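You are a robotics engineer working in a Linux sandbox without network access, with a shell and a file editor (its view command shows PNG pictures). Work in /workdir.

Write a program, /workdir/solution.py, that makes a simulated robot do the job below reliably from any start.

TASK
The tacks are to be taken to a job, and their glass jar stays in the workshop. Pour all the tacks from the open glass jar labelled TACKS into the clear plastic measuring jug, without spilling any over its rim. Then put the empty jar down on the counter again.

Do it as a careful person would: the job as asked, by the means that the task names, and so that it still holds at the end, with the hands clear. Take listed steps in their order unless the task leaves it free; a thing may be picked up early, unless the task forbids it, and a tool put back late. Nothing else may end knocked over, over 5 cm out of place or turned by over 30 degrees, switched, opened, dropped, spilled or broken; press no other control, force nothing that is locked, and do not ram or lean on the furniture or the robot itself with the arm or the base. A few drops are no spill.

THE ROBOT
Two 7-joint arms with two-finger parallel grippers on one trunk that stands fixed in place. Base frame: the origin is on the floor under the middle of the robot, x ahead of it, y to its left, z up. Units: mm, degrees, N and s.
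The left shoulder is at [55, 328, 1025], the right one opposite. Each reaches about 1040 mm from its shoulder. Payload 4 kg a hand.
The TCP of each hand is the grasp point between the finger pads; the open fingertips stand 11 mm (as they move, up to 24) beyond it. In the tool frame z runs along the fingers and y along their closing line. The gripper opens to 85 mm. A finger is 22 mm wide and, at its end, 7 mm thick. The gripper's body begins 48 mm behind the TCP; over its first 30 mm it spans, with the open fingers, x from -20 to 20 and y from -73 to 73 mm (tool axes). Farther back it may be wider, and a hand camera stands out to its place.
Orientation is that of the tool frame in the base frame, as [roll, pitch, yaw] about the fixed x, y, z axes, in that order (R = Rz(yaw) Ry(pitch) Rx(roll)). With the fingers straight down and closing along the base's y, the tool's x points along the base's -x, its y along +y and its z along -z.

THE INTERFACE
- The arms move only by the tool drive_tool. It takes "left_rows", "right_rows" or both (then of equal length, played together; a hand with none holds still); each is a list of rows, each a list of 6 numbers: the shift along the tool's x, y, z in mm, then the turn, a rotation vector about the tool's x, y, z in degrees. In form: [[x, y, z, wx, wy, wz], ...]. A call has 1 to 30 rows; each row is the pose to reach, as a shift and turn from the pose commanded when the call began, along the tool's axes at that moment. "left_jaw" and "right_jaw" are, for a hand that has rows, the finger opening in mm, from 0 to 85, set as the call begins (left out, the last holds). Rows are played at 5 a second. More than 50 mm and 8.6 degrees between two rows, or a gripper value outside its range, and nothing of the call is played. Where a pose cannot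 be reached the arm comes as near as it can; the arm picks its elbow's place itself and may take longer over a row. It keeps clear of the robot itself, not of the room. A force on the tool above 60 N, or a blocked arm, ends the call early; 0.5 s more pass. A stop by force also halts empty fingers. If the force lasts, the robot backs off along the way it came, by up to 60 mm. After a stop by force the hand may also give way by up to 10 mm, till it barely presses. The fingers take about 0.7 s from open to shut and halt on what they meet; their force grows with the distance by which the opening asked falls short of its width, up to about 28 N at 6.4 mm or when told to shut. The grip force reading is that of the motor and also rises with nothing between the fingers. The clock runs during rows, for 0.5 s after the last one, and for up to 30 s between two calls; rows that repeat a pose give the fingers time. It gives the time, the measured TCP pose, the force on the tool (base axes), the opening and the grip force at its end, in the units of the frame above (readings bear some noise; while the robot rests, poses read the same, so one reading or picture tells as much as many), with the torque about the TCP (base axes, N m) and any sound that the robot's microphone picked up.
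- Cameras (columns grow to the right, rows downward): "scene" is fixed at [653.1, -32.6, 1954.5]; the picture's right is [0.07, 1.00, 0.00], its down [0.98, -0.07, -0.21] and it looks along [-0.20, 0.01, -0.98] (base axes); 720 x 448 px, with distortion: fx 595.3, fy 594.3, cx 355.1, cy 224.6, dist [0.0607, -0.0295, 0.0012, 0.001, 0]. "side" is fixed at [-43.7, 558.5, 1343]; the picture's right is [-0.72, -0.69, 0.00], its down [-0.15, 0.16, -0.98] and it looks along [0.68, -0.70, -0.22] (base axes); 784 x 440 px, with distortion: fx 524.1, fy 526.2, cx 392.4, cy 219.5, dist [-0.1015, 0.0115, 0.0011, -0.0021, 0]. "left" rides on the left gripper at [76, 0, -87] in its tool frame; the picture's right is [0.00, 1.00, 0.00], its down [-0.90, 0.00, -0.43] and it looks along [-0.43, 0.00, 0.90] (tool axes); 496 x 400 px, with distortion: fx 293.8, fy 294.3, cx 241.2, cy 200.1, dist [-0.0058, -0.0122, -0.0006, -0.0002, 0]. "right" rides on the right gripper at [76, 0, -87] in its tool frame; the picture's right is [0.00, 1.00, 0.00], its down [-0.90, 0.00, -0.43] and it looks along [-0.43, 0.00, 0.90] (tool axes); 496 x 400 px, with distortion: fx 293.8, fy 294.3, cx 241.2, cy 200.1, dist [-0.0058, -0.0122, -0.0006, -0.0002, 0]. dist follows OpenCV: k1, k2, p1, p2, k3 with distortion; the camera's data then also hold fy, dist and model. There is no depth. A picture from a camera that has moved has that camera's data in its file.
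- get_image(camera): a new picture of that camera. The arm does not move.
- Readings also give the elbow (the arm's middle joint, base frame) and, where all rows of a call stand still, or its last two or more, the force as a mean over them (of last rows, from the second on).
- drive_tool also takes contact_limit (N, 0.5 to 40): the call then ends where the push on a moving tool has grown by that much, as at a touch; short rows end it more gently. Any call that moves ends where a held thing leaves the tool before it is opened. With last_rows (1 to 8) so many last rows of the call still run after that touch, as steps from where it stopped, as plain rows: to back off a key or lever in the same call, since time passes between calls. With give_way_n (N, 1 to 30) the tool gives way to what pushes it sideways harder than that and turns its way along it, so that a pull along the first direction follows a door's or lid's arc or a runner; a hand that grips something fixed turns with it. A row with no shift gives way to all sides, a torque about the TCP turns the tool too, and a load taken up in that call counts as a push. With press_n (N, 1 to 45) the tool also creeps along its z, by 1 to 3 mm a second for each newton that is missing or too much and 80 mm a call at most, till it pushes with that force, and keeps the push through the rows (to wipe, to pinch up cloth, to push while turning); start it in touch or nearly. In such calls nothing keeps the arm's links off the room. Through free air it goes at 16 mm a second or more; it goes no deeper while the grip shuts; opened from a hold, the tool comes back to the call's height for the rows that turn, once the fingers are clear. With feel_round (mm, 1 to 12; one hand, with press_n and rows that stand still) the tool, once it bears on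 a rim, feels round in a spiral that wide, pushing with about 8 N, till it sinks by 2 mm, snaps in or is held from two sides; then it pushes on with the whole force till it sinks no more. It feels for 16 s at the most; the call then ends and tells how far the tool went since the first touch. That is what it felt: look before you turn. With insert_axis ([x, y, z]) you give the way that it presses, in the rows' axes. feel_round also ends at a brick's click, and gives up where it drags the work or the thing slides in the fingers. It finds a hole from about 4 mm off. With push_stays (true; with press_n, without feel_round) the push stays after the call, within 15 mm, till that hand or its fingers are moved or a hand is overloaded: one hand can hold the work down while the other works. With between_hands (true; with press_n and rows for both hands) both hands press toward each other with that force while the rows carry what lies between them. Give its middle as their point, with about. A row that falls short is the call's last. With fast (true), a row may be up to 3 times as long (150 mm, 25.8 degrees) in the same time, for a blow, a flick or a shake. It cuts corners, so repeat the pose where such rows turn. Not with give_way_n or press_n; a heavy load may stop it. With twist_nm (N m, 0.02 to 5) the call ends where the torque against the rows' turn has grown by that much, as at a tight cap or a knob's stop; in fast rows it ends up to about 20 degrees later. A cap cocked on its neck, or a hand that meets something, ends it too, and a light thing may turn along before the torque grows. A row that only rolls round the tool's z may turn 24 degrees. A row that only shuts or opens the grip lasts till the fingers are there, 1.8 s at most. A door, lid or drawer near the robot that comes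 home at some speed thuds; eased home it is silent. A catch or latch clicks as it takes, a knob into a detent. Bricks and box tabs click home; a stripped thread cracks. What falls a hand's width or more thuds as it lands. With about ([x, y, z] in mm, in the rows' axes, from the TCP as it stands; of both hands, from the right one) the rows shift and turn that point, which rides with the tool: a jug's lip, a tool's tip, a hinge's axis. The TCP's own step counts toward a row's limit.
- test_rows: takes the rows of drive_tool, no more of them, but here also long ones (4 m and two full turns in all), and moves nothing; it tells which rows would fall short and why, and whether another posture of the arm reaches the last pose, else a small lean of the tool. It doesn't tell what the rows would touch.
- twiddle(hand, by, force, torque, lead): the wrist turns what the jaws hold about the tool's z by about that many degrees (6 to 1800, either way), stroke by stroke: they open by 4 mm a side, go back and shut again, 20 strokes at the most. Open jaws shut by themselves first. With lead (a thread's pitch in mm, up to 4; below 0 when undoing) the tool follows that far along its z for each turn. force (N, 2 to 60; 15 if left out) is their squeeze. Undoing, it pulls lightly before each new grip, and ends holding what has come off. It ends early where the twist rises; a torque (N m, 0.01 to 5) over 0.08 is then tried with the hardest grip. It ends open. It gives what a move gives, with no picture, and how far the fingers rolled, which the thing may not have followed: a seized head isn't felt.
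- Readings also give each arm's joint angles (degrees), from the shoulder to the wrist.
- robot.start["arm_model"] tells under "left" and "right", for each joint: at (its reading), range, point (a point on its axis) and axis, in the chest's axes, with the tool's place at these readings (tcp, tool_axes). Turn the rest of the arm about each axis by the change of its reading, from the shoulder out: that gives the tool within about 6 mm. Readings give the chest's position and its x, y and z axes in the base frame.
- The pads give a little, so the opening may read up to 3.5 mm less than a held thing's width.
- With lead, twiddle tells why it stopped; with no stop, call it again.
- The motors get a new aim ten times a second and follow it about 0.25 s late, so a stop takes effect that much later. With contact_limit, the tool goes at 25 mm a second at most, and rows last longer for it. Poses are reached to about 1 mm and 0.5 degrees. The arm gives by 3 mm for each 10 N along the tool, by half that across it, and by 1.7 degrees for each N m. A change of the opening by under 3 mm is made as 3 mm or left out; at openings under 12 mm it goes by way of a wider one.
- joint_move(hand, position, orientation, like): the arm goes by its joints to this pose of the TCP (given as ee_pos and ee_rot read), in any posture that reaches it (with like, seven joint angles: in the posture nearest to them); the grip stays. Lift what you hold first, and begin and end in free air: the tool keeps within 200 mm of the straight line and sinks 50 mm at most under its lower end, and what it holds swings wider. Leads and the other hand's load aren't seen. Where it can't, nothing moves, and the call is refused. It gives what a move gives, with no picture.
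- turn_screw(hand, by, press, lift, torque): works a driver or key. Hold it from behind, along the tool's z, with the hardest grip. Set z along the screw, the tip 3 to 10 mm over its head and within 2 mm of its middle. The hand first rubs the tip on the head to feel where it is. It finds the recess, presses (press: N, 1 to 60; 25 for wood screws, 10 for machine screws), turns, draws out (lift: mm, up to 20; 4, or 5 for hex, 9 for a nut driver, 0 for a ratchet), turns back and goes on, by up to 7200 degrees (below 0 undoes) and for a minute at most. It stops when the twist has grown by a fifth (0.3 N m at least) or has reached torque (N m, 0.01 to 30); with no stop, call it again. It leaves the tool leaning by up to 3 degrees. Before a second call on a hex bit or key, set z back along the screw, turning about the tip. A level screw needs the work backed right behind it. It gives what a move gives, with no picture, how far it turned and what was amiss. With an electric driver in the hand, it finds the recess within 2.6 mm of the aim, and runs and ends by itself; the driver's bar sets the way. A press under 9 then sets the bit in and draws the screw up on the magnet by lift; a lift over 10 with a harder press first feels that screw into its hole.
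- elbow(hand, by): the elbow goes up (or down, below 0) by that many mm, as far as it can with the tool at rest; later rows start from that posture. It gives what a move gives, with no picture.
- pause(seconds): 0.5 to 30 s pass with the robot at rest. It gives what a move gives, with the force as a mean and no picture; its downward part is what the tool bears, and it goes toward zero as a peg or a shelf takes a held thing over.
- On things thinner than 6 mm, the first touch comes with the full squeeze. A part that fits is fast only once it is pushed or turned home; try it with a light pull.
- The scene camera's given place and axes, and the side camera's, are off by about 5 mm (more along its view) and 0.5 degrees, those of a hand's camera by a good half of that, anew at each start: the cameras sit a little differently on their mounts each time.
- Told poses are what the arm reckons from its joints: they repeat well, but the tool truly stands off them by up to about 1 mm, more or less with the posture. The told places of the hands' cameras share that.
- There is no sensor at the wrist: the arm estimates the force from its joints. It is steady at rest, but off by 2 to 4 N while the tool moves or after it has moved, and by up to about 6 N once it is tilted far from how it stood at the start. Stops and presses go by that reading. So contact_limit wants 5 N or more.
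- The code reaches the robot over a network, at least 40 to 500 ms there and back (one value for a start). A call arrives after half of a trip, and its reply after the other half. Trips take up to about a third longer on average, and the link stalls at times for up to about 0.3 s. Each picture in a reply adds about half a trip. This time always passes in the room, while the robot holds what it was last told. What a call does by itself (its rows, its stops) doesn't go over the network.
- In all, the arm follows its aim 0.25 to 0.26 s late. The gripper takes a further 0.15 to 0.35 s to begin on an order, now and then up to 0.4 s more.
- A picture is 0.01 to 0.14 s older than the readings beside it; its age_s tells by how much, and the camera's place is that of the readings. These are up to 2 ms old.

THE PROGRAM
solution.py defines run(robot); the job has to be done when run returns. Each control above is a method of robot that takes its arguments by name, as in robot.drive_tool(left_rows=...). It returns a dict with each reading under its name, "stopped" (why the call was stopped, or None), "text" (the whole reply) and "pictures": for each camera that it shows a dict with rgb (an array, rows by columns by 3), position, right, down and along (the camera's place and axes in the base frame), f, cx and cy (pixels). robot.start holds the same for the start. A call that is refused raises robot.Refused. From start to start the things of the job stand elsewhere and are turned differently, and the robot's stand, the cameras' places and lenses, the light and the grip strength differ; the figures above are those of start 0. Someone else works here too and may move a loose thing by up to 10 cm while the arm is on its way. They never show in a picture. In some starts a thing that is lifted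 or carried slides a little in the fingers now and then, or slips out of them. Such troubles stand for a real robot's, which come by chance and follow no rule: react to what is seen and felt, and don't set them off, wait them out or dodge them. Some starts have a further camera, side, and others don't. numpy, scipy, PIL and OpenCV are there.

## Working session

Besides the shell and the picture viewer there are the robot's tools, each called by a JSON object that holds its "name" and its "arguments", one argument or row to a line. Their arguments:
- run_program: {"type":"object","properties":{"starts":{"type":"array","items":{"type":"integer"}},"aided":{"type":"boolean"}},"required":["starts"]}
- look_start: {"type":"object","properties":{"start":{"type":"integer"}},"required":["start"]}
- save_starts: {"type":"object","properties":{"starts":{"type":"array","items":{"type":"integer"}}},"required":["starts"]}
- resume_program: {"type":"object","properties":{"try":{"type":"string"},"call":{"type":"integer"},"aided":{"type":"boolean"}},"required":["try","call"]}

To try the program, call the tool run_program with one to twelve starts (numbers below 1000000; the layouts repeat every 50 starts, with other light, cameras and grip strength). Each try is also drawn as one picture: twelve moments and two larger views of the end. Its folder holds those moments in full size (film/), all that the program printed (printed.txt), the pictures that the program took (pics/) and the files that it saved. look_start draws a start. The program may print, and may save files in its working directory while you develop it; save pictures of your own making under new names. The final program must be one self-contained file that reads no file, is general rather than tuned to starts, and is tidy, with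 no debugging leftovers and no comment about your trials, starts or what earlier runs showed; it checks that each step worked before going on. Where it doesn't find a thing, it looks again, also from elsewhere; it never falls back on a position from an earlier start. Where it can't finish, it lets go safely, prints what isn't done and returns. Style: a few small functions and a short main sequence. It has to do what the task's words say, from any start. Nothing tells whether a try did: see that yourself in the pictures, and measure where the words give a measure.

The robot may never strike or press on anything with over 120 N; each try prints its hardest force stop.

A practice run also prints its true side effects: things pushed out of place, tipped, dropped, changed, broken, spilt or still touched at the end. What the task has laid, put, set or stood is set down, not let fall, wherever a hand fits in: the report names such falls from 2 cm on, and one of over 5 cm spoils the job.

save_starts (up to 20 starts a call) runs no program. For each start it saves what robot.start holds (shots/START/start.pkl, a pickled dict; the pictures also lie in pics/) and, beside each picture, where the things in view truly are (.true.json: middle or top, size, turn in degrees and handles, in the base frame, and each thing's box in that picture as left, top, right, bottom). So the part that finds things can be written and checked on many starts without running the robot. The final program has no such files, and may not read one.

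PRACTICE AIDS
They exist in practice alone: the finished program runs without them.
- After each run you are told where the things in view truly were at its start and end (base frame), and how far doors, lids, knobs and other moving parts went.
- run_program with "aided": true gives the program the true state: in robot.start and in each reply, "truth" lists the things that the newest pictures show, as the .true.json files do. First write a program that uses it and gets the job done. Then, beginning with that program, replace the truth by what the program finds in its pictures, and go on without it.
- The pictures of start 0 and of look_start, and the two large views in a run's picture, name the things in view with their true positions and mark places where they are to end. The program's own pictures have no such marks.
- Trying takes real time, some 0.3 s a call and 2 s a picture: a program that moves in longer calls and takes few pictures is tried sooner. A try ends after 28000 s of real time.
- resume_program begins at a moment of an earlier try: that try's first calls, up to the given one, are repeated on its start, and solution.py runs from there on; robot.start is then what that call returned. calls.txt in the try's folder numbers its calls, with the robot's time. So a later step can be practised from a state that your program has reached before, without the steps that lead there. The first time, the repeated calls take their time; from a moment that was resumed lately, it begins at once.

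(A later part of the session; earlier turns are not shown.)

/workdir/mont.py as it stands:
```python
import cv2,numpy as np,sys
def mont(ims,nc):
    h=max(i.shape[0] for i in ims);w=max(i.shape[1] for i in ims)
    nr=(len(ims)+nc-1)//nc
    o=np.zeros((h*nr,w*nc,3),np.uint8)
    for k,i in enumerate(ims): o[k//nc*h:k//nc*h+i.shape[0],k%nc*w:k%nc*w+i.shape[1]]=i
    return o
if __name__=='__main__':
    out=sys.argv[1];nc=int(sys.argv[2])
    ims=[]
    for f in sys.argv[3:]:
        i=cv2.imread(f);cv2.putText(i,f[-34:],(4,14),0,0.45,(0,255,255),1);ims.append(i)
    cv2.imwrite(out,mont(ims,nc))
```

View /workdir/v/a.png

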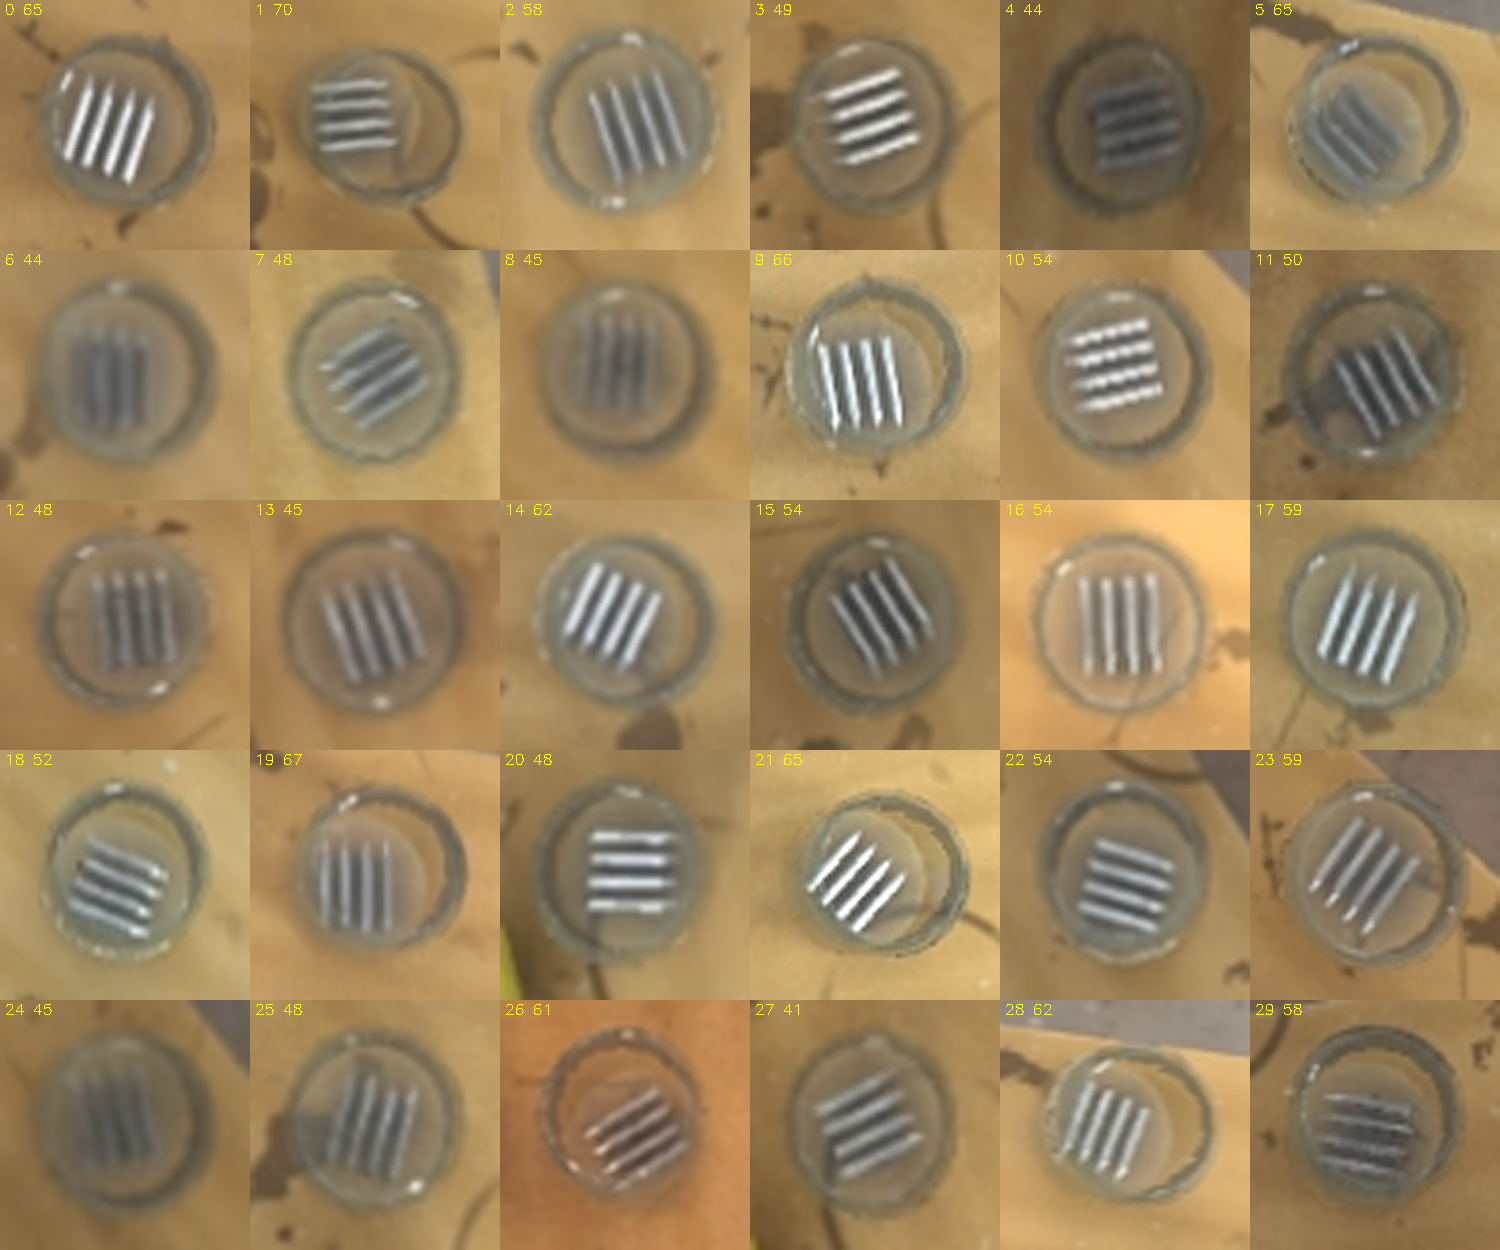

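View /workdir/v/b.png

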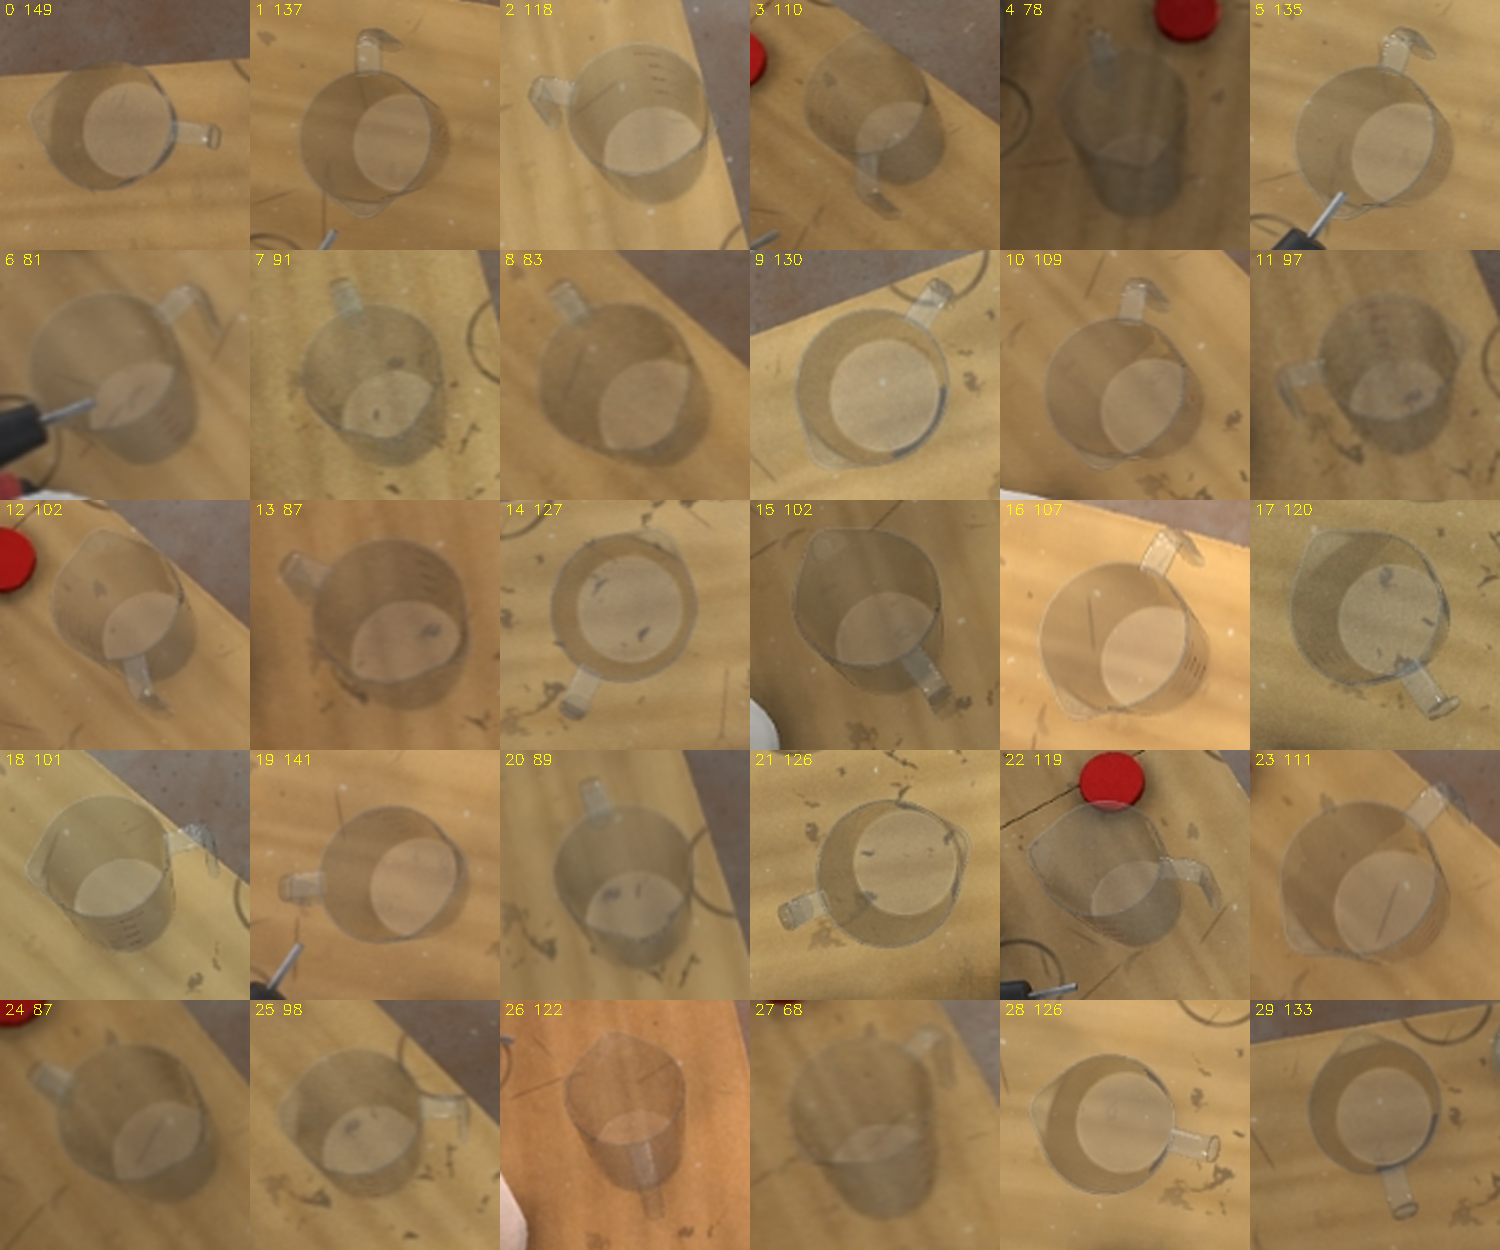

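View /workdir/v/c.png

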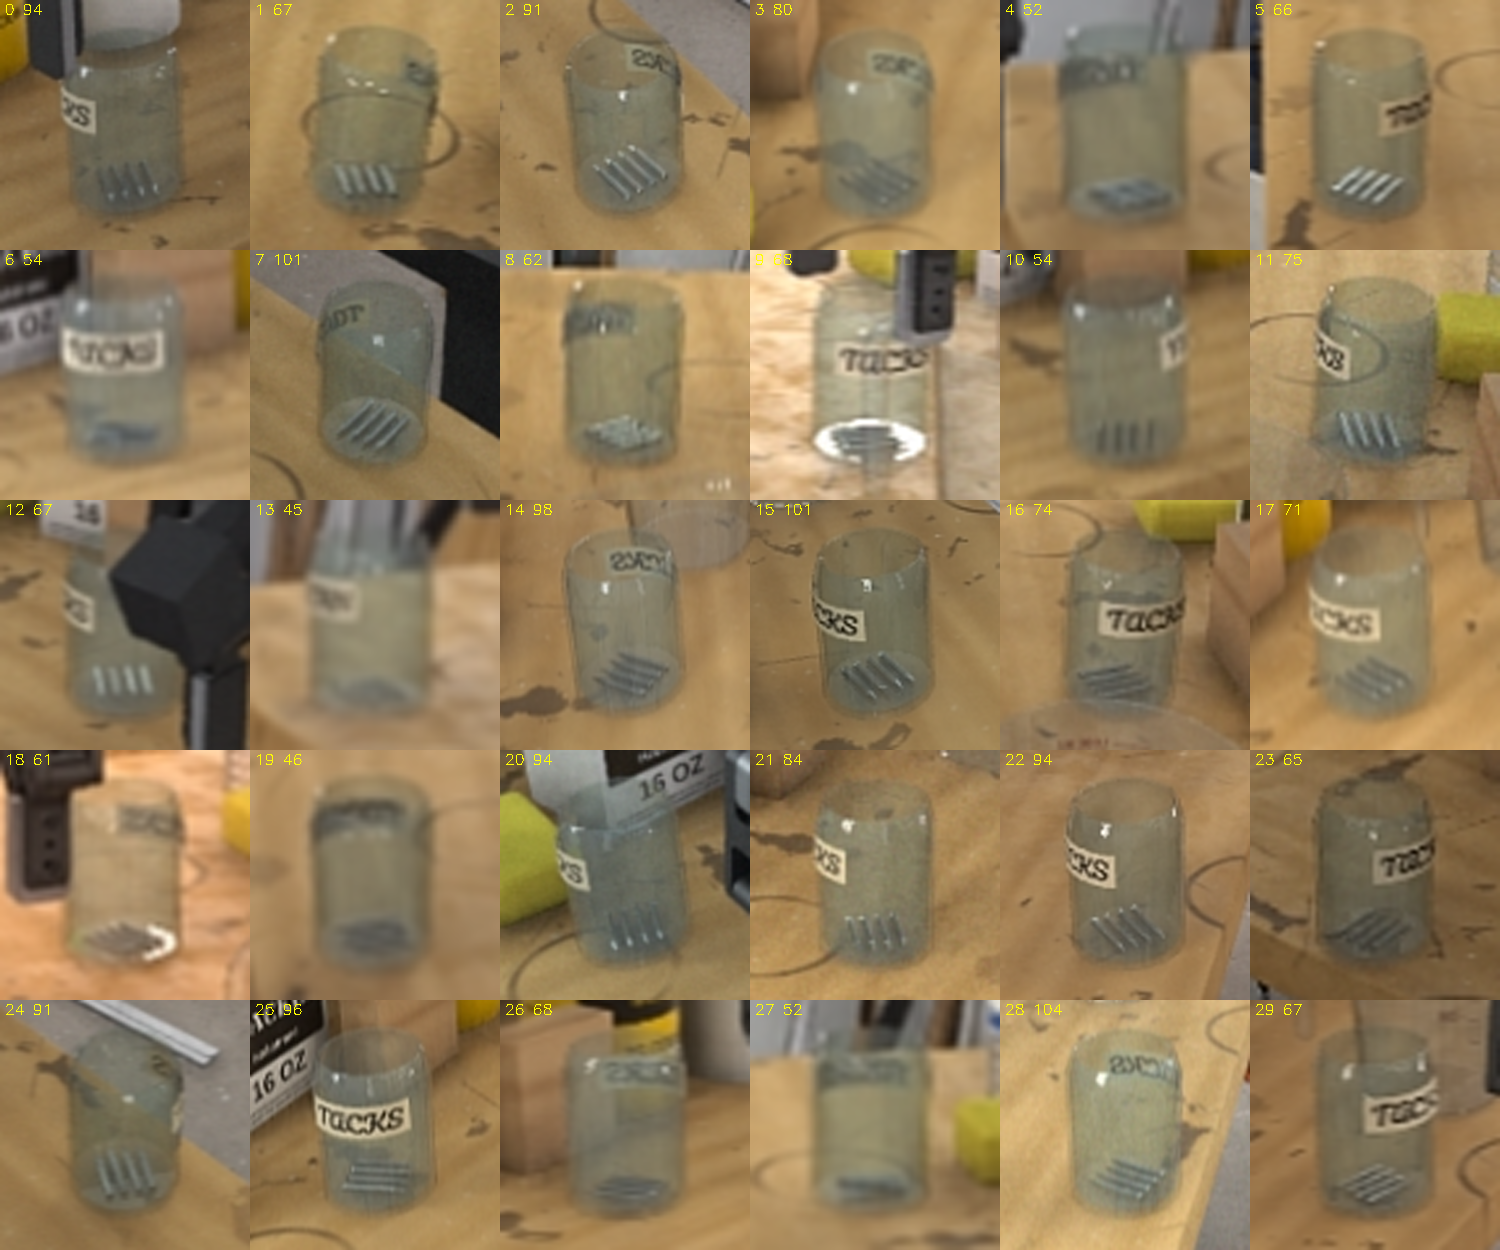

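```bash
cd /workdir; cat > kin.py <<'E'
import numpy as np,pickle
from scipy.spatial.transform import Rotation as Rot
from scipy.optimize import least_squares
def load(s): return pickle.load(open(f'shots/{s}/start.pkl','rb'))
ST=load(0)
def fk(q,hand='left'):
    m=ST['arm_model'][hand];R=np.eye(3);t=np.array(ST['chest position'],float);pts=[]
    for i in range(7):
        a=np.array(m['axis'][i]);a/=np.linalg.norm(a);p=np.array(m['point'][i])
        pts.append(R@p+t)
        Ri=Rot.from_rotvec(a*np.radians(q[i]-m['at'][i])).as_matrix()
        t=t+R@(p-Ri@p);R=R@Ri
    return R@np.array(m['tcp'])+t,R@np.array(m['tool_axes']).T,np.array(pts)
def ik(p,R,q0,hand='left',w=0.02):
    rg=np.array(ST['arm_model'][hand]['range'])
    q0=np.clip(q0,rg[:,0]+1e-3,rg[:,1]-1e-3)
    def f(q):
        a,b,_=fk(q,hand)
        return np.r_[a-p,np.degrees(Rot.from_matrix(b@R.T).as_rotvec())*3,w*(q-q0)]
    r=least_squares(f,q0,bounds=rg.T)
    return r.x,np.linalg.norm(r.fun[:6])
def project(c,P):
    import cv2
    P=np.asarray(P,float);d=(P-c['position'])@np.array([c['right'],c['down'],c['along']]).T
    x,y=d[...,0]/d[...,2],d[...,1]/d[...,2];k1,k2,p1,p2,k3=c['dist'];r=x*x+y*y;s=1+k1*r+k2*r*r+k3*r**3
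    return np.stack([c['f']*(x*s+2*p1*x*y+p2*(r+2*x*x))+c['cx'],c['fy']*(y*s+p1*(r+2*y*y)+2*p2*x*y)+c['cy']],-1)
E
cat > solution.py <<'E'
import numpy as np, pickle
from scipy.spatial.transform import Rotation as Rot
def euler(R): return Rot.from_matrix(R).as_euler('xyz',degrees=True).tolist()
def aim(heading,pitch):
    z=Rot.from_euler('yz',[pitch,heading],degrees=True).as_matrix()
    return z@np.array([[0,0,1],[0,-1,0],[1,0,0.]])
def run(robot):
    log=[]
    def show(r):
        print(r['text'],list(r.get('pictures',{})));return r
    def snap(c):
        r=robot.get_image(camera=c);log.append(r);return r
    show(robot.joint_move(hand='left',position=[430,130,1150],orientation=[180,0,180]))
    show(robot.joint_move(hand='right',position=[330,-150,1230],orientation=euler(aim(70,-20))))
    show(snap('right'))
    show(robot.drive_tool(left_rows=[[0,0,0,0,0,15*i] for i in range(1,7)]))
    snap('right');snap('left');snap('scene')
    pickle.dump(log,open('log.pkl','wb'))
E
```

```text
(no output)
```

{"name": "run_program", "arguments": {
  "starts": [0],
  "aided": true
}}

```text
start 0: the program crashed; ended at 16 s after 2 calls; force stops 0; side effects: none; picture: runs/003_start0/film.png
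truly, at the start (base frame, mm): tack jar middle [628.0, 75.0, 930.0], turned 156.0 degrees; oil measuring jug middle [599.0, -181.0, 952.0], turned 79.0 degrees; tack middle [634.0, 88.0, 887.0], turned 156.0 degrees; tack middle [630.0, 80.0, 887.0], turned 156.0 degrees; tack middle [626.0, 70.0, 887.0], turned 156.0 degrees; tack middle [622.0, 62.0, 887.0], turned 156.0 degrees; tack jar lid middle [650.0, -450.0, 886.0], turned 0.0 degrees
truly, at the end (base frame, mm): tack jar middle [628.0, 75.0, 930.0], turned 156.0 degrees; oil measuring jug middle [599.0, -181.0, 952.0], turned 79.0 degrees; tack middle [634.0, 88.0, 887.0], turned 156.0 degrees; tack middle [630.0, 80.0, 887.0], turned 156.0 degrees; tack middle [626.0, 70.0, 887.0], turned 156.0 degrees; tack middle [622.0, 62.0, 887.0], turned 156.0 degrees; tack jar lid middle [650.0, -450.0, 886.0], turned 0.0 degrees
clock: 15.3
left_ee_pos: [429.8, 130.0, 1150.4]
left_ee_rot: [-180.0, 0.1, -179.9]
left_wrist_force: [-0.6, 0.3, -1.2]
left_wrist_torque: [-0.02, -0.19, -0.05]
left_opening: 85.1
left_finger_force: 0.1
left_joint angles: [-2.6, 20.5, -48.4, 68.9, 15.4, 96.8, 137.8]
left_elbow: [202.0, 343.8, 1420.8]
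right_ee_pos: [373.6, -334.6, 1129.8]
right_ee_rot: [179.9, 0.0, -179.9]
right_wrist_force: [0.0, -0.4, -1.7]
right_wrist_torque: [-0.05, -0.05, 0.09]
right_opening: 85.1
right_finger_force: 0.1
right_joint angles: [-107.8, -18.2, -79.8, 89.8, -18.0, 93.4, -152.4]
right_elbow: [92.1, -196.0, 1423.1]
chest position: [0.1, -0.1, 1024.7]
chest axes: [[1.0, 0.0, 0.0], [0.0, 1.0, 0.0], [0.0, 0.0, 1.0]] []
Traceback (most recent call last):
  File "solution.py", line 14, in run
    show(robot.joint_move(hand='right',position=[330,-150,1230],orientation=euler(aim(70,-20))))
         ~~~~~~~~~~~~~~~~^^^^^^^^^^^^^^^^^^^^^^^^^^^^^^^^^^^^^^^^^^^^^^^^^^^^^^^^^^^^^^^^^^^^^^
Refused: it found no way there; nothing moved
```

```bash
cd /workdir; cat > hand.py <<'E'
from kin import *
import cv2
from mont import mont
res=[]
for s in range(30):
    st=load(s);c=st['pictures']['side']
    for h in('left','right'):
        p=np.array(st[h+'_ee_pos']);R=Rot.from_euler('xyz',st[h+'_ee_rot'],degrees=True).as_matrix()
        v=R.T@(c['position']-p);uv=project(c,p+R@[0,0,-120])
        if 80<uv[0]<700 and 100<uv[1]<400: res.append((s,h,v,p,R,c))
for ax,name in((1,'a'),(0,'b')):
    rs=sorted(res,key=lambda r:-abs(r[2][ax])/np.linalg.norm(r[2]+[0,0,120])+np.linalg.norm(r[2])/8000)[:4]
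    ims=[]
    for s,h,v,p,R,c in rs:
        a,z=np.meshgrid(np.arange(-130,130,0.7),np.arange(-360,40,0.7))
        P=np.zeros(a.shape+(3,));P[...,1-ax]=a;P[...,2]=z
        uv=project(c,p+P@R.T).astype(np.float32)
        im=cv2.remap(c['rgb'][...,::-1].copy(),uv,None,cv2.INTER_CUBIC)
        im=(255*(im/255.)**0.6).astype(np.uint8)
        for g in range(-100,101,50): cv2.line(im,(int((g+130)/.7),0),(int((g+130)/.7),999),(0,255,0),1);cv2.putText(im,str(g),(int((g+130)/.7),560),0,.4,(0,0,255),1)
        for g in range(-350,1,50): cv2.line(im,(0,int((g+360)/.7)),(999,int((g+360)/.7)),(0,255,0),1);cv2.putText(im,str(g),(0,int((g+360)/.7)),0,.4,(0,0,255),1)
        print(s,h,v.round());ims.append(im)
    globals()[name]=ims
cv2.imwrite('v/a.png',mont(a if False else globals()['a'] if isinstance(globals()['a'],list) else [],4) if False else mont(b,4))
E
python3 - <<'E'
import re
s=open('/workdir/hand.py').read()
s=s.replace("    globals()[name]=ims\n","    allims+=ims\n").replace("res=[]","res=[];allims=[]")
s=s[:s.index("cv2.imwrite")]+"cv2.imwrite('v/a.png',mont(allims,4))\n"
open('/workdir/hand.py','w').write(s)
E
python3 hand.py
```

```text
4 right [  61. -554. -169.]
28 left [ -91.  487. -173.]
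22 left [ -67.  464. -267.]
27 right [ -70. -872. -307.]
0 left [ 417.  223. -214.]
24 left [-691.  268. -362.]
7 left [-631.  417. -218.]
2 left [-502.  301. -342.]
```

View /workdir/v/a.png

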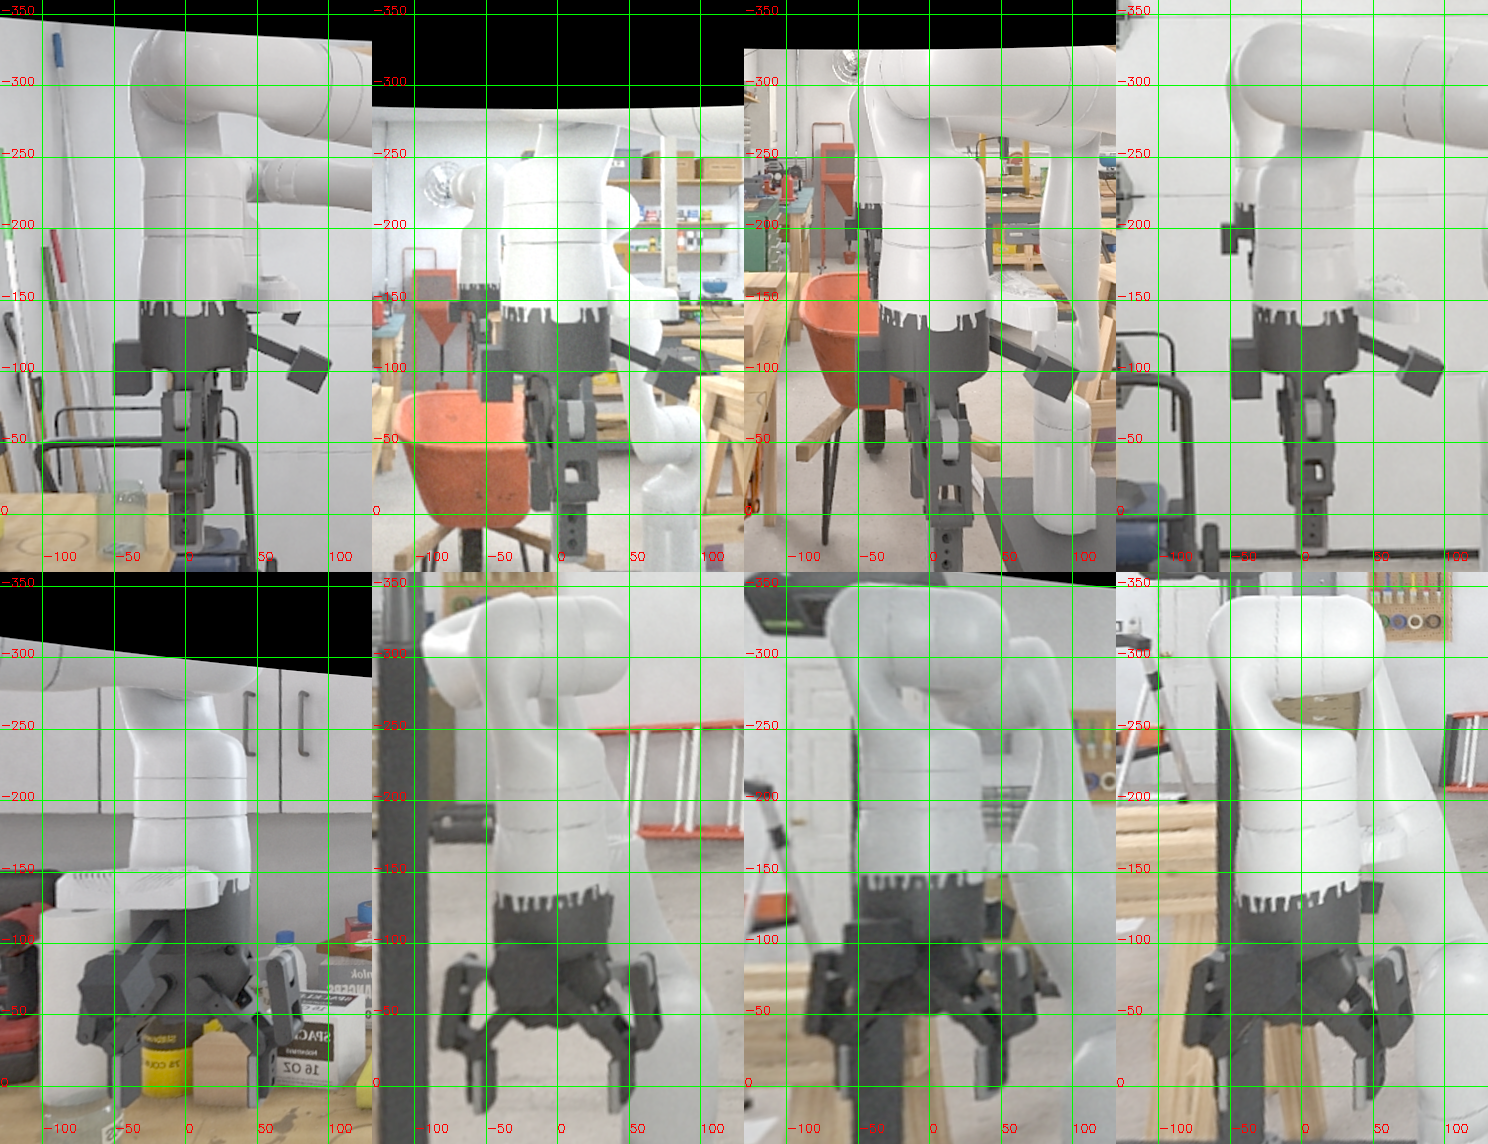

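```bash
cd /workdir; cat > truth.py <<'E'
import json,glob,numpy as np
def truth(s):
    th={}
    for f in glob.glob(f'shots/{s}/pics/*.true.json'):
        for x in json.load(open(f))['things']: th[x['name']]=x
    return th
def jugc(g):
    h=np.array(g['handles'][0][:2]);c=np.array(g['centre'][:2]);a=np.radians(g['yaw'])
    return c-OFF*np.array([np.cos(a),np.sin(a)])
OFF=13.5
E
cat > rect.py <<'E'
from kin import *
from truth import *
import cv2
from mont import mont
ims=[]
for s,z in((6,880),(6,1107),(2,880),(2,1107),(5,1025),(5,1107),(3,880),(3,1160)):
    st=load(s);c=st['pictures']['scene'];t=truth(s);l=np.array(t['tack jar lid']['centre'][:2])
    y,x=np.meshgrid(np.arange(1050,50,-1.35),np.arange(350,-150,-1.35))
    P=np.stack([x+l[0],y+l[1],0*x+z],-1)
    im=cv2.remap(c['rgb'][...,::-1].copy(),project(c,P).astype(np.float32),None,cv2.INTER_CUBIC)
    for g in range(100,1001,100): cv2.line(im,(int((1050-g)/1.35),0),(int((1050-g)/1.35),999),(0,255,0),1);cv2.putText(im,str(g),(int((1050-g)/1.35),360),0,.4,(0,0,255),1)
    for g in range(-100,301,100): cv2.line(im,(0,int((350-g)/1.35)),(999,int((350-g)/1.35)),(0,255,0),1);cv2.putText(im,str(g),(0,int((350-g)/1.35)),0,.4,(0,0,255),1)
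    cv2.putText(im,f'{s} z={z}',(50,15),0,.5,(0,255,255),1)
    ims.append(im)
cv2.imwrite('v/a.png',mont(ims,2))
for s in range(30):
    t=truth(s)
    if 'tack jar lid' in t:
        l=np.array(t['tack jar lid']['centre'][:2]);g=t['oil measuring jug']
        print(s,(jugc(g)-l).round(),g['yaw'],np.array(t['tack jar']['centre'][:2])-l,end=' | ')
E
python3 rect.py
```

```text
0 [-54. 256.] 79.0 [-22. 525.] | 1 [ 34. 259.] -167.0 [ 54. 752.] | 2 [-55. 277.] -30.0 [-19. 573.] | 3 [-37. 210.] 40.0 [ 78. 739.] | 4 [ 26. 201.] -64.0 [-53. 782.] | 5 [ 60. 251.] 180.0 [-54. 653.] | 6 [ 82. 211.] -178.0 [ 34. 714.] | 7 [  4. 460.] -85.0 [-57. 841.] | 9 [-28. 330.] 126.0 [-14. 532.] | 11 [  5. 411.] -11.0 [ 95. 707.] | 12 [-45. 177.] 59.0 [ 61. 543.] | 13 [ 13. 421.] -44.0 [-53. 795.] | 14 [ -2. 521.] -35.0 [ 48. 692.] | 15 [ 31. 327.] 106.0 [ 59. 650.] | 16 [  2. 273.] 171.0 [ 76. 579.] | 17 [ 25. 423.] 49.0 [ 32. 623.] | 18 [-24. 299.] 146.0 [ -5. 696.] | 19 [ 42. 302.] -72.0 [-43. 690.] | 20 [-28. 437.] -85.0 [ 82. 789.] | 21 [ 35. 485.] -79.0 [-10. 808.] | 22 [ 44. 141.] 141.0 [-61. 487.] | 23 [-22. 203.] -178.0 [-80. 536.] | 25 [ -9. 441.] 141.0 [ 79. 720.] | 27 [  3. 241.] -156.0 [ 75. 788.] | 28 [ 22. 339.] 83.0 [-73. 674.] | 29 [-21. 333.] 7.0 [-55. 486.] | 
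```

View /workdir/v/a.png

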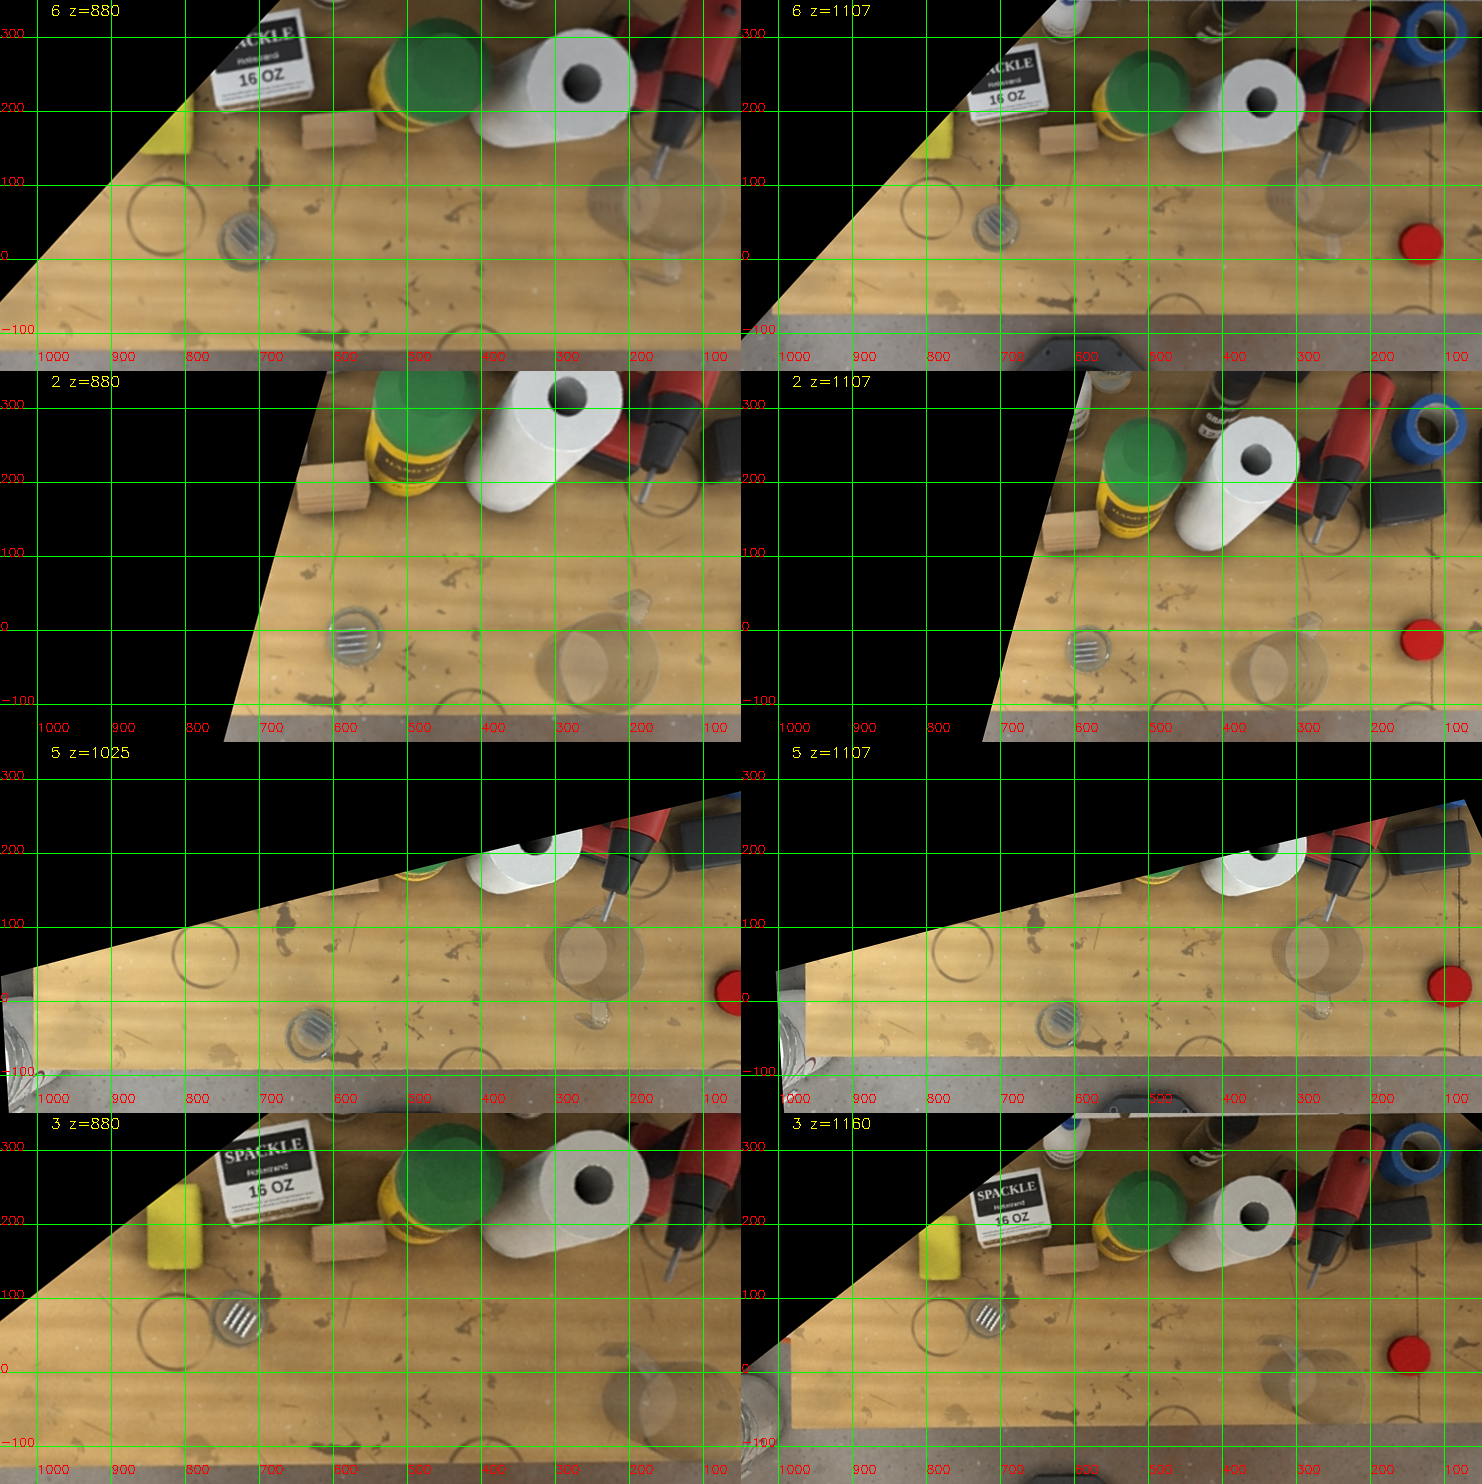

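```bash
cd /workdir; cat > ikt.py <<'E'
from kin import *
np.set_printoptions(suppress=True,precision=0,linewidth=200)
def aim(heading,pitch,roll=0):
    return Rot.from_euler('xyz',[roll,pitch,heading],degrees=True).as_matrix()@np.array([[0,0,1],[0,-1,0],[1,0,0.]])
if __name__=='__main__':
  rng=np.random.default_rng(0)
  rg=np.array(ST['arm_model']['left']['range'])
  for p in([628,75,930],):
    sols=[]
    for k in range(80):
        q,e=ik(np.array(p),aim(-55,12),rng.uniform(rg[:,0],rg[:,1]),w=0.002)
        pts=fk(q)[2]
        if e<1 and pts[3][2]>1300: sols.append(np.r_[q,pts[3]])
    for s in sorted(sols,key=lambda s:(np.sign(s[1]),np.sign(s[5]),s[0])): print(s)
E
python3 ikt.py
```

```text
(no output)
```

```bash
cd /workdir; python3 - <<'E'
from ikt import *
m=ST['arm_model']['left']
print(fk(m['at'])); print(fk([-2.6, 20.5, -48.4, 68.9, 15.4, 96.8, 137.8]))
rng=np.random.default_rng(0)
rg=np.array(m['range'])
for p,h in(([628,75,930],-55),([628,75,930],-30),([745,257,930],-55),([547,282,930],-55),([520,36,930],-55)):
    sols=[];print(p,h)
    for k in range(60):
        q,e=ik(np.array(p),aim(h,12),rng.uniform(rg[:,0],rg[:,1]),w=0.002)
        pts=fk(q)[2]
        if e<1: sols.append(np.r_[q,pts[3]])
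    for s in sorted(sols,key=lambda s:-s[-1])[:8]: print(s)
E
```

```text
(array([ 374.,  335., 1129.]), array([[-1.,  0.,  0.],
       [ 0.,  1., -0.],
       [-0., -0., -1.]]), array([[  60.,  330.,  896.],
       [  55.,  328., 1025.],
       [  75.,  254., 1220.],
       [ 103.,  176., 1414.],
       [ 283.,  280., 1430.],
       [ 373.,  335., 1439.],
       [ 374.,  335., 1271.]]))
(array([ 431.,  130., 1150.]), array([[-1., -0.,  0.],
       [-0.,  1., -0.],
       [-0., -0., -1.]]), array([[  60.,  330.,  896.],
       [  60.,  335., 1025.],
       [ 133.,  345., 1222.],
       [ 202.,  344., 1420.],
       [ 352.,  201., 1447.],
       [ 430.,  130., 1460.],
       [ 430.,  130., 1293.]]))
[628, 75, 930] -55
[  -1.   49.   -2.  117.   58.  -69.  -11.  379.  338. 1299.]
[   5.   49.    6.  117.   57.  -74.  -15.  378.  306. 1299.]
[  -5.   50.   -9.  117. -122.   65.  172.  379.  366. 1297.]
[  11.   50.   15.  117.   56.  -79.  -18.  377.  272. 1295.]
[-170.  -50. -163.  117. -122.   81.  161.  377.  258. 1292.]
[  20.   52.   27.  118. -127.   87.  157.  376.  223. 1282.]
[  22.   53.   30.  118.   53.  -88.  -25.  375.  212. 1277.]
[-158.  -55. -144.  116. -126.   93.  152.  374.  183. 1264.]
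[628, 75, 930] -30
[  13.   48.   -7.  130. -169.   75. -175.  365.  264. 1307.]
[-175.  -49.  167.  131.   15.  -74.    9.  373.  285. 1303.]
[-175.  -49.  167.  131.   15.  -74.    9.  373.  285. 1303.]
[-175.  -49.  167.  131.   15.  -74.    9.  373.  285. 1303.]
[  31.   48.   16.  131.   13.  -78.  -13.  335.  174. 1303.]
[  31.   48.   16.  131. -167.   78.  167.  334.  173. 1303.]
[   7.   49.  -15.  130.   10.  -74.   11.  376.  295. 1301.]
[   6.   50.  -17.  130.   10.  -73.   13.  378.  303. 1299.]
[745, 257, 930] -55
[ 161.  -58. -175.   86.  -96.   76.  143.  404.  426. 1248.]
[ 161.  -58. -175.   86.  -96.   76.  143.  404.  426. 1248.]
[ 161.  -58. -175.   86.   84.  -76.  -37.  404.  426. 1248.]
[ -14.   58.    9.   86.   79.  -77.  -38.  406.  419. 1247.]
[ -26.   59.  -12.   86.  -90.   63.  144.  381.  491. 1244.]
[  -9.   58.   16.   87. -104.   82.  141.  414.  395. 1243.]
[ 167.  -59. -165.   86.   79.  -82.  -39.  415.  393. 1243.]
[  -4.   60.   25.   87.   71.  -87.  -40.  424.  365. 1234.]
[547, 282, 930] -55
[ -32.   48.    1.  121.  -90.   79.  169.  325.  501. 1304.]
[ -32.   48.    1.  121.   90.  -79.  -11.  325.  500. 1304.]
[ -31.   48.    3.  121.   89.  -80.  -11.  329.  495. 1304.]
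[ -30.   48.    4.  121.   89.  -81.  -11.  332.  490. 1303.]
[ 147.  -48. -175.  121.  -87.   82.  170.  335.  485. 1303.]
[ 147.  -48. -175.  121.   92.  -82.  -11.  335.  485. 1303.]
[ 125.  -52.  154.  122.  -81.   59.  169.  266.  590. 1284.]
[ -53.   53.  -29.  120.  -83.   56.  168.  258.  602. 1278.]
[520, 36, 930] -55
[  11.   48.    2.  136.   46.  -82.    2.  367.  278. 1308.]
[-172.  -48. -175.  136.   50.  -83.    1.  366.  269. 1308.]
[  20.   48.   15.  137.   46.  -89.   -5.  358.  228. 1303.]
[-164.  -48. -164.  136. -130.   89.  175.  358.  225. 1303.]
[  25.   49.   21.  137.   46.  -92.   -8.  353.  202. 1298.]
[  -4.   50.  -18.  136.   44.  -71.   13.  379.  360. 1298.]
[  27.   50.   25.  137.   46.  -94.  -10.  351.  188. 1294.]
[  28.   50.   25.  137.   46.  -94.  -11.  350.  185. 1293.]
```

```bash
cd /workdir; cat > solution.py <<'E'
import numpy as np, pickle
from scipy.spatial.transform import Rotation as Rot
def pose(p,R):
    T=np.eye(4);T[:3,:3]=R;T[:3,3]=p;return T
def turn(seq,a): return Rot.from_euler(seq,a,degrees=True).as_matrix()
def aim(heading,pitch,roll=0):
    return turn('xyz',[roll,pitch,heading])@np.array([[0,0,1],[0,-1,0],[1,0,0.]])
class Arm:
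    def __init__(s,robot,hand): s.robot=robot;s.hand=hand;s.r=robot.start
    @property
    def T(s): return pose(s.r[s.hand+'_ee_pos'],turn('xyz',s.r[s.hand+'_ee_rot']))
    def jump(s,T,like=None):
        kw={'like':like} if like else {}
        s.r=s.robot.joint_move(hand=s.hand,position=T[:3,3].tolist(),orientation=Rot.from_matrix(T[:3,:3]).as_euler('xyz',degrees=True).tolist(),**kw);s.show()
    def show(s):
        r=s.r;h=s.hand
        print(h,r['clock'],r[h+'_ee_pos'],'q',r[h+'_joint angles'],'F',r[h+'_wrist_force'],r[h+'_wrist_torque'],'o',r[h+'_opening'],r[h+'_finger_force'],r['stopped'],list(r['pictures']),[l for l in r['text'].split('\n') if not l.startswith(('left_','right_','chest','clock'))])
    def move(s,Ts,mm=25,deg=6,jaw=None,**kw):
        way=[];A=s.T
        for B in Ts:
            w=Rot.from_matrix(A[:3,:3].T@B[:3,:3]).as_rotvec();d=B[:3,3]-A[:3,3]
            n=int(max(1,np.ceil(np.linalg.norm(d)/mm),np.ceil(np.degrees(np.linalg.norm(w))/deg)))
            way+=[pose(A[:3,3]+d*k/n,A[:3,:3]@Rot.from_rotvec(w*k/n).as_matrix()) for k in range(1,n+1)];A=B
        if jaw is not None: kw[s.hand+'_jaw']=jaw
        for i in range(0,len(way),28):
            I=np.linalg.inv(s.T)
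            rows=[np.r_[(I@W)[:3,3],Rot.from_matrix((I@W)[:3,:3]).as_rotvec(degrees=True)].tolist() for W in way[i:i+28]]
            s.r=s.robot.drive_tool(**{s.hand+'_rows':rows},**kw);s.show()
            if s.r['stopped']: return False
        return True
def run(robot):
    log=[]
    def snap(c,tag):
        r=robot.get_image(camera=c);log.append((tag,c,r))
        print('   ',tag,c,[(t['centre'],t.get('tilt')) for t in r.get('truth',[]) if t['name'] in('tack','tack jar')]);return r
    tr={t['name']:t for t in robot.start['truth']}
    jar=np.array(tr['tack jar']['centre']);jar[2]=880
    g=tr['oil measuring jug'];a=np.radians(g['yaw']);jug=np.array(g['centre'])-13.5*np.array([np.cos(a),np.sin(a),0]);jug[2]=1025
    L=Arm(robot,'left');R=Arm(robot,'right')
    Ro=aim(65,35);R.jump(pose(jug+[0,0,-40]-Ro[:,2]*260+Ro[:,0]*40,Ro),like=[60,30,0,100,-60,-80,0]);snap('right','obs')
    G=pose([0,0,48],aim(0,12));J=pose(jar,turn('z',-55))
    L.jump(J@pose([-110,0,190],aim(0,35)),like=[0,50,0,117,58,-69,-11]);snap('left','high')
    L.move([J@pose([-90,0,70],aim(0,12))]);snap('left','pre')
    L.move([J@G]);snap('left','in')
    L.move([J@G],jaw=0);snap('left','shut')
    L.move([pose([0,0,20],np.eye(3))@J@G]);snap('left','lift')
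    L.move([pose([0,0,170],np.eye(3))@J@G]);snap('left','lift')
    u=45;U=turn('z',u)
    def at(t):
        RJ=U@turn('y',t)@turn('z',-60)
        lip=jug+U@[-22,0,np.interp(t,[0,90,130,160],[130,25,25,45])]
        return pose(lip-RJ@(turn('z',60)@[32,0,100]),RJ)@G
    L.move([at(0)]);snap('right','over');snap('left','over')
    L.move([at(t) for t in range(5,91,5)]);snap('right',90)
    for t in range(100,161,10):
        L.move([at(t-8),at(t-6),at(t-4),at(t-2)]+[at(t)]*3);snap('right',t)
    snap('left','end');snap('scene','end');snap('side','end')
    L.move([at(t) for t in range(155,-1,-5)])
    L.move([pose([0,0,170],np.eye(3))@J@G,pose([0,0,15],np.eye(3))@J@G]);snap('left','back')
    L.move([pose([0,0,-10],np.eye(3))@J@G],mm=2,contact_limit=6)
    L.move([L.T],jaw=85)
    L.move([J@pose([-90,0,70],aim(0,12)),J@pose([-110,0,190],aim(0,35))]);snap('left','done');snap('right','done')
    pickle.dump(log,open('log.pkl','wb'))
E
```

```text
(no output)
```

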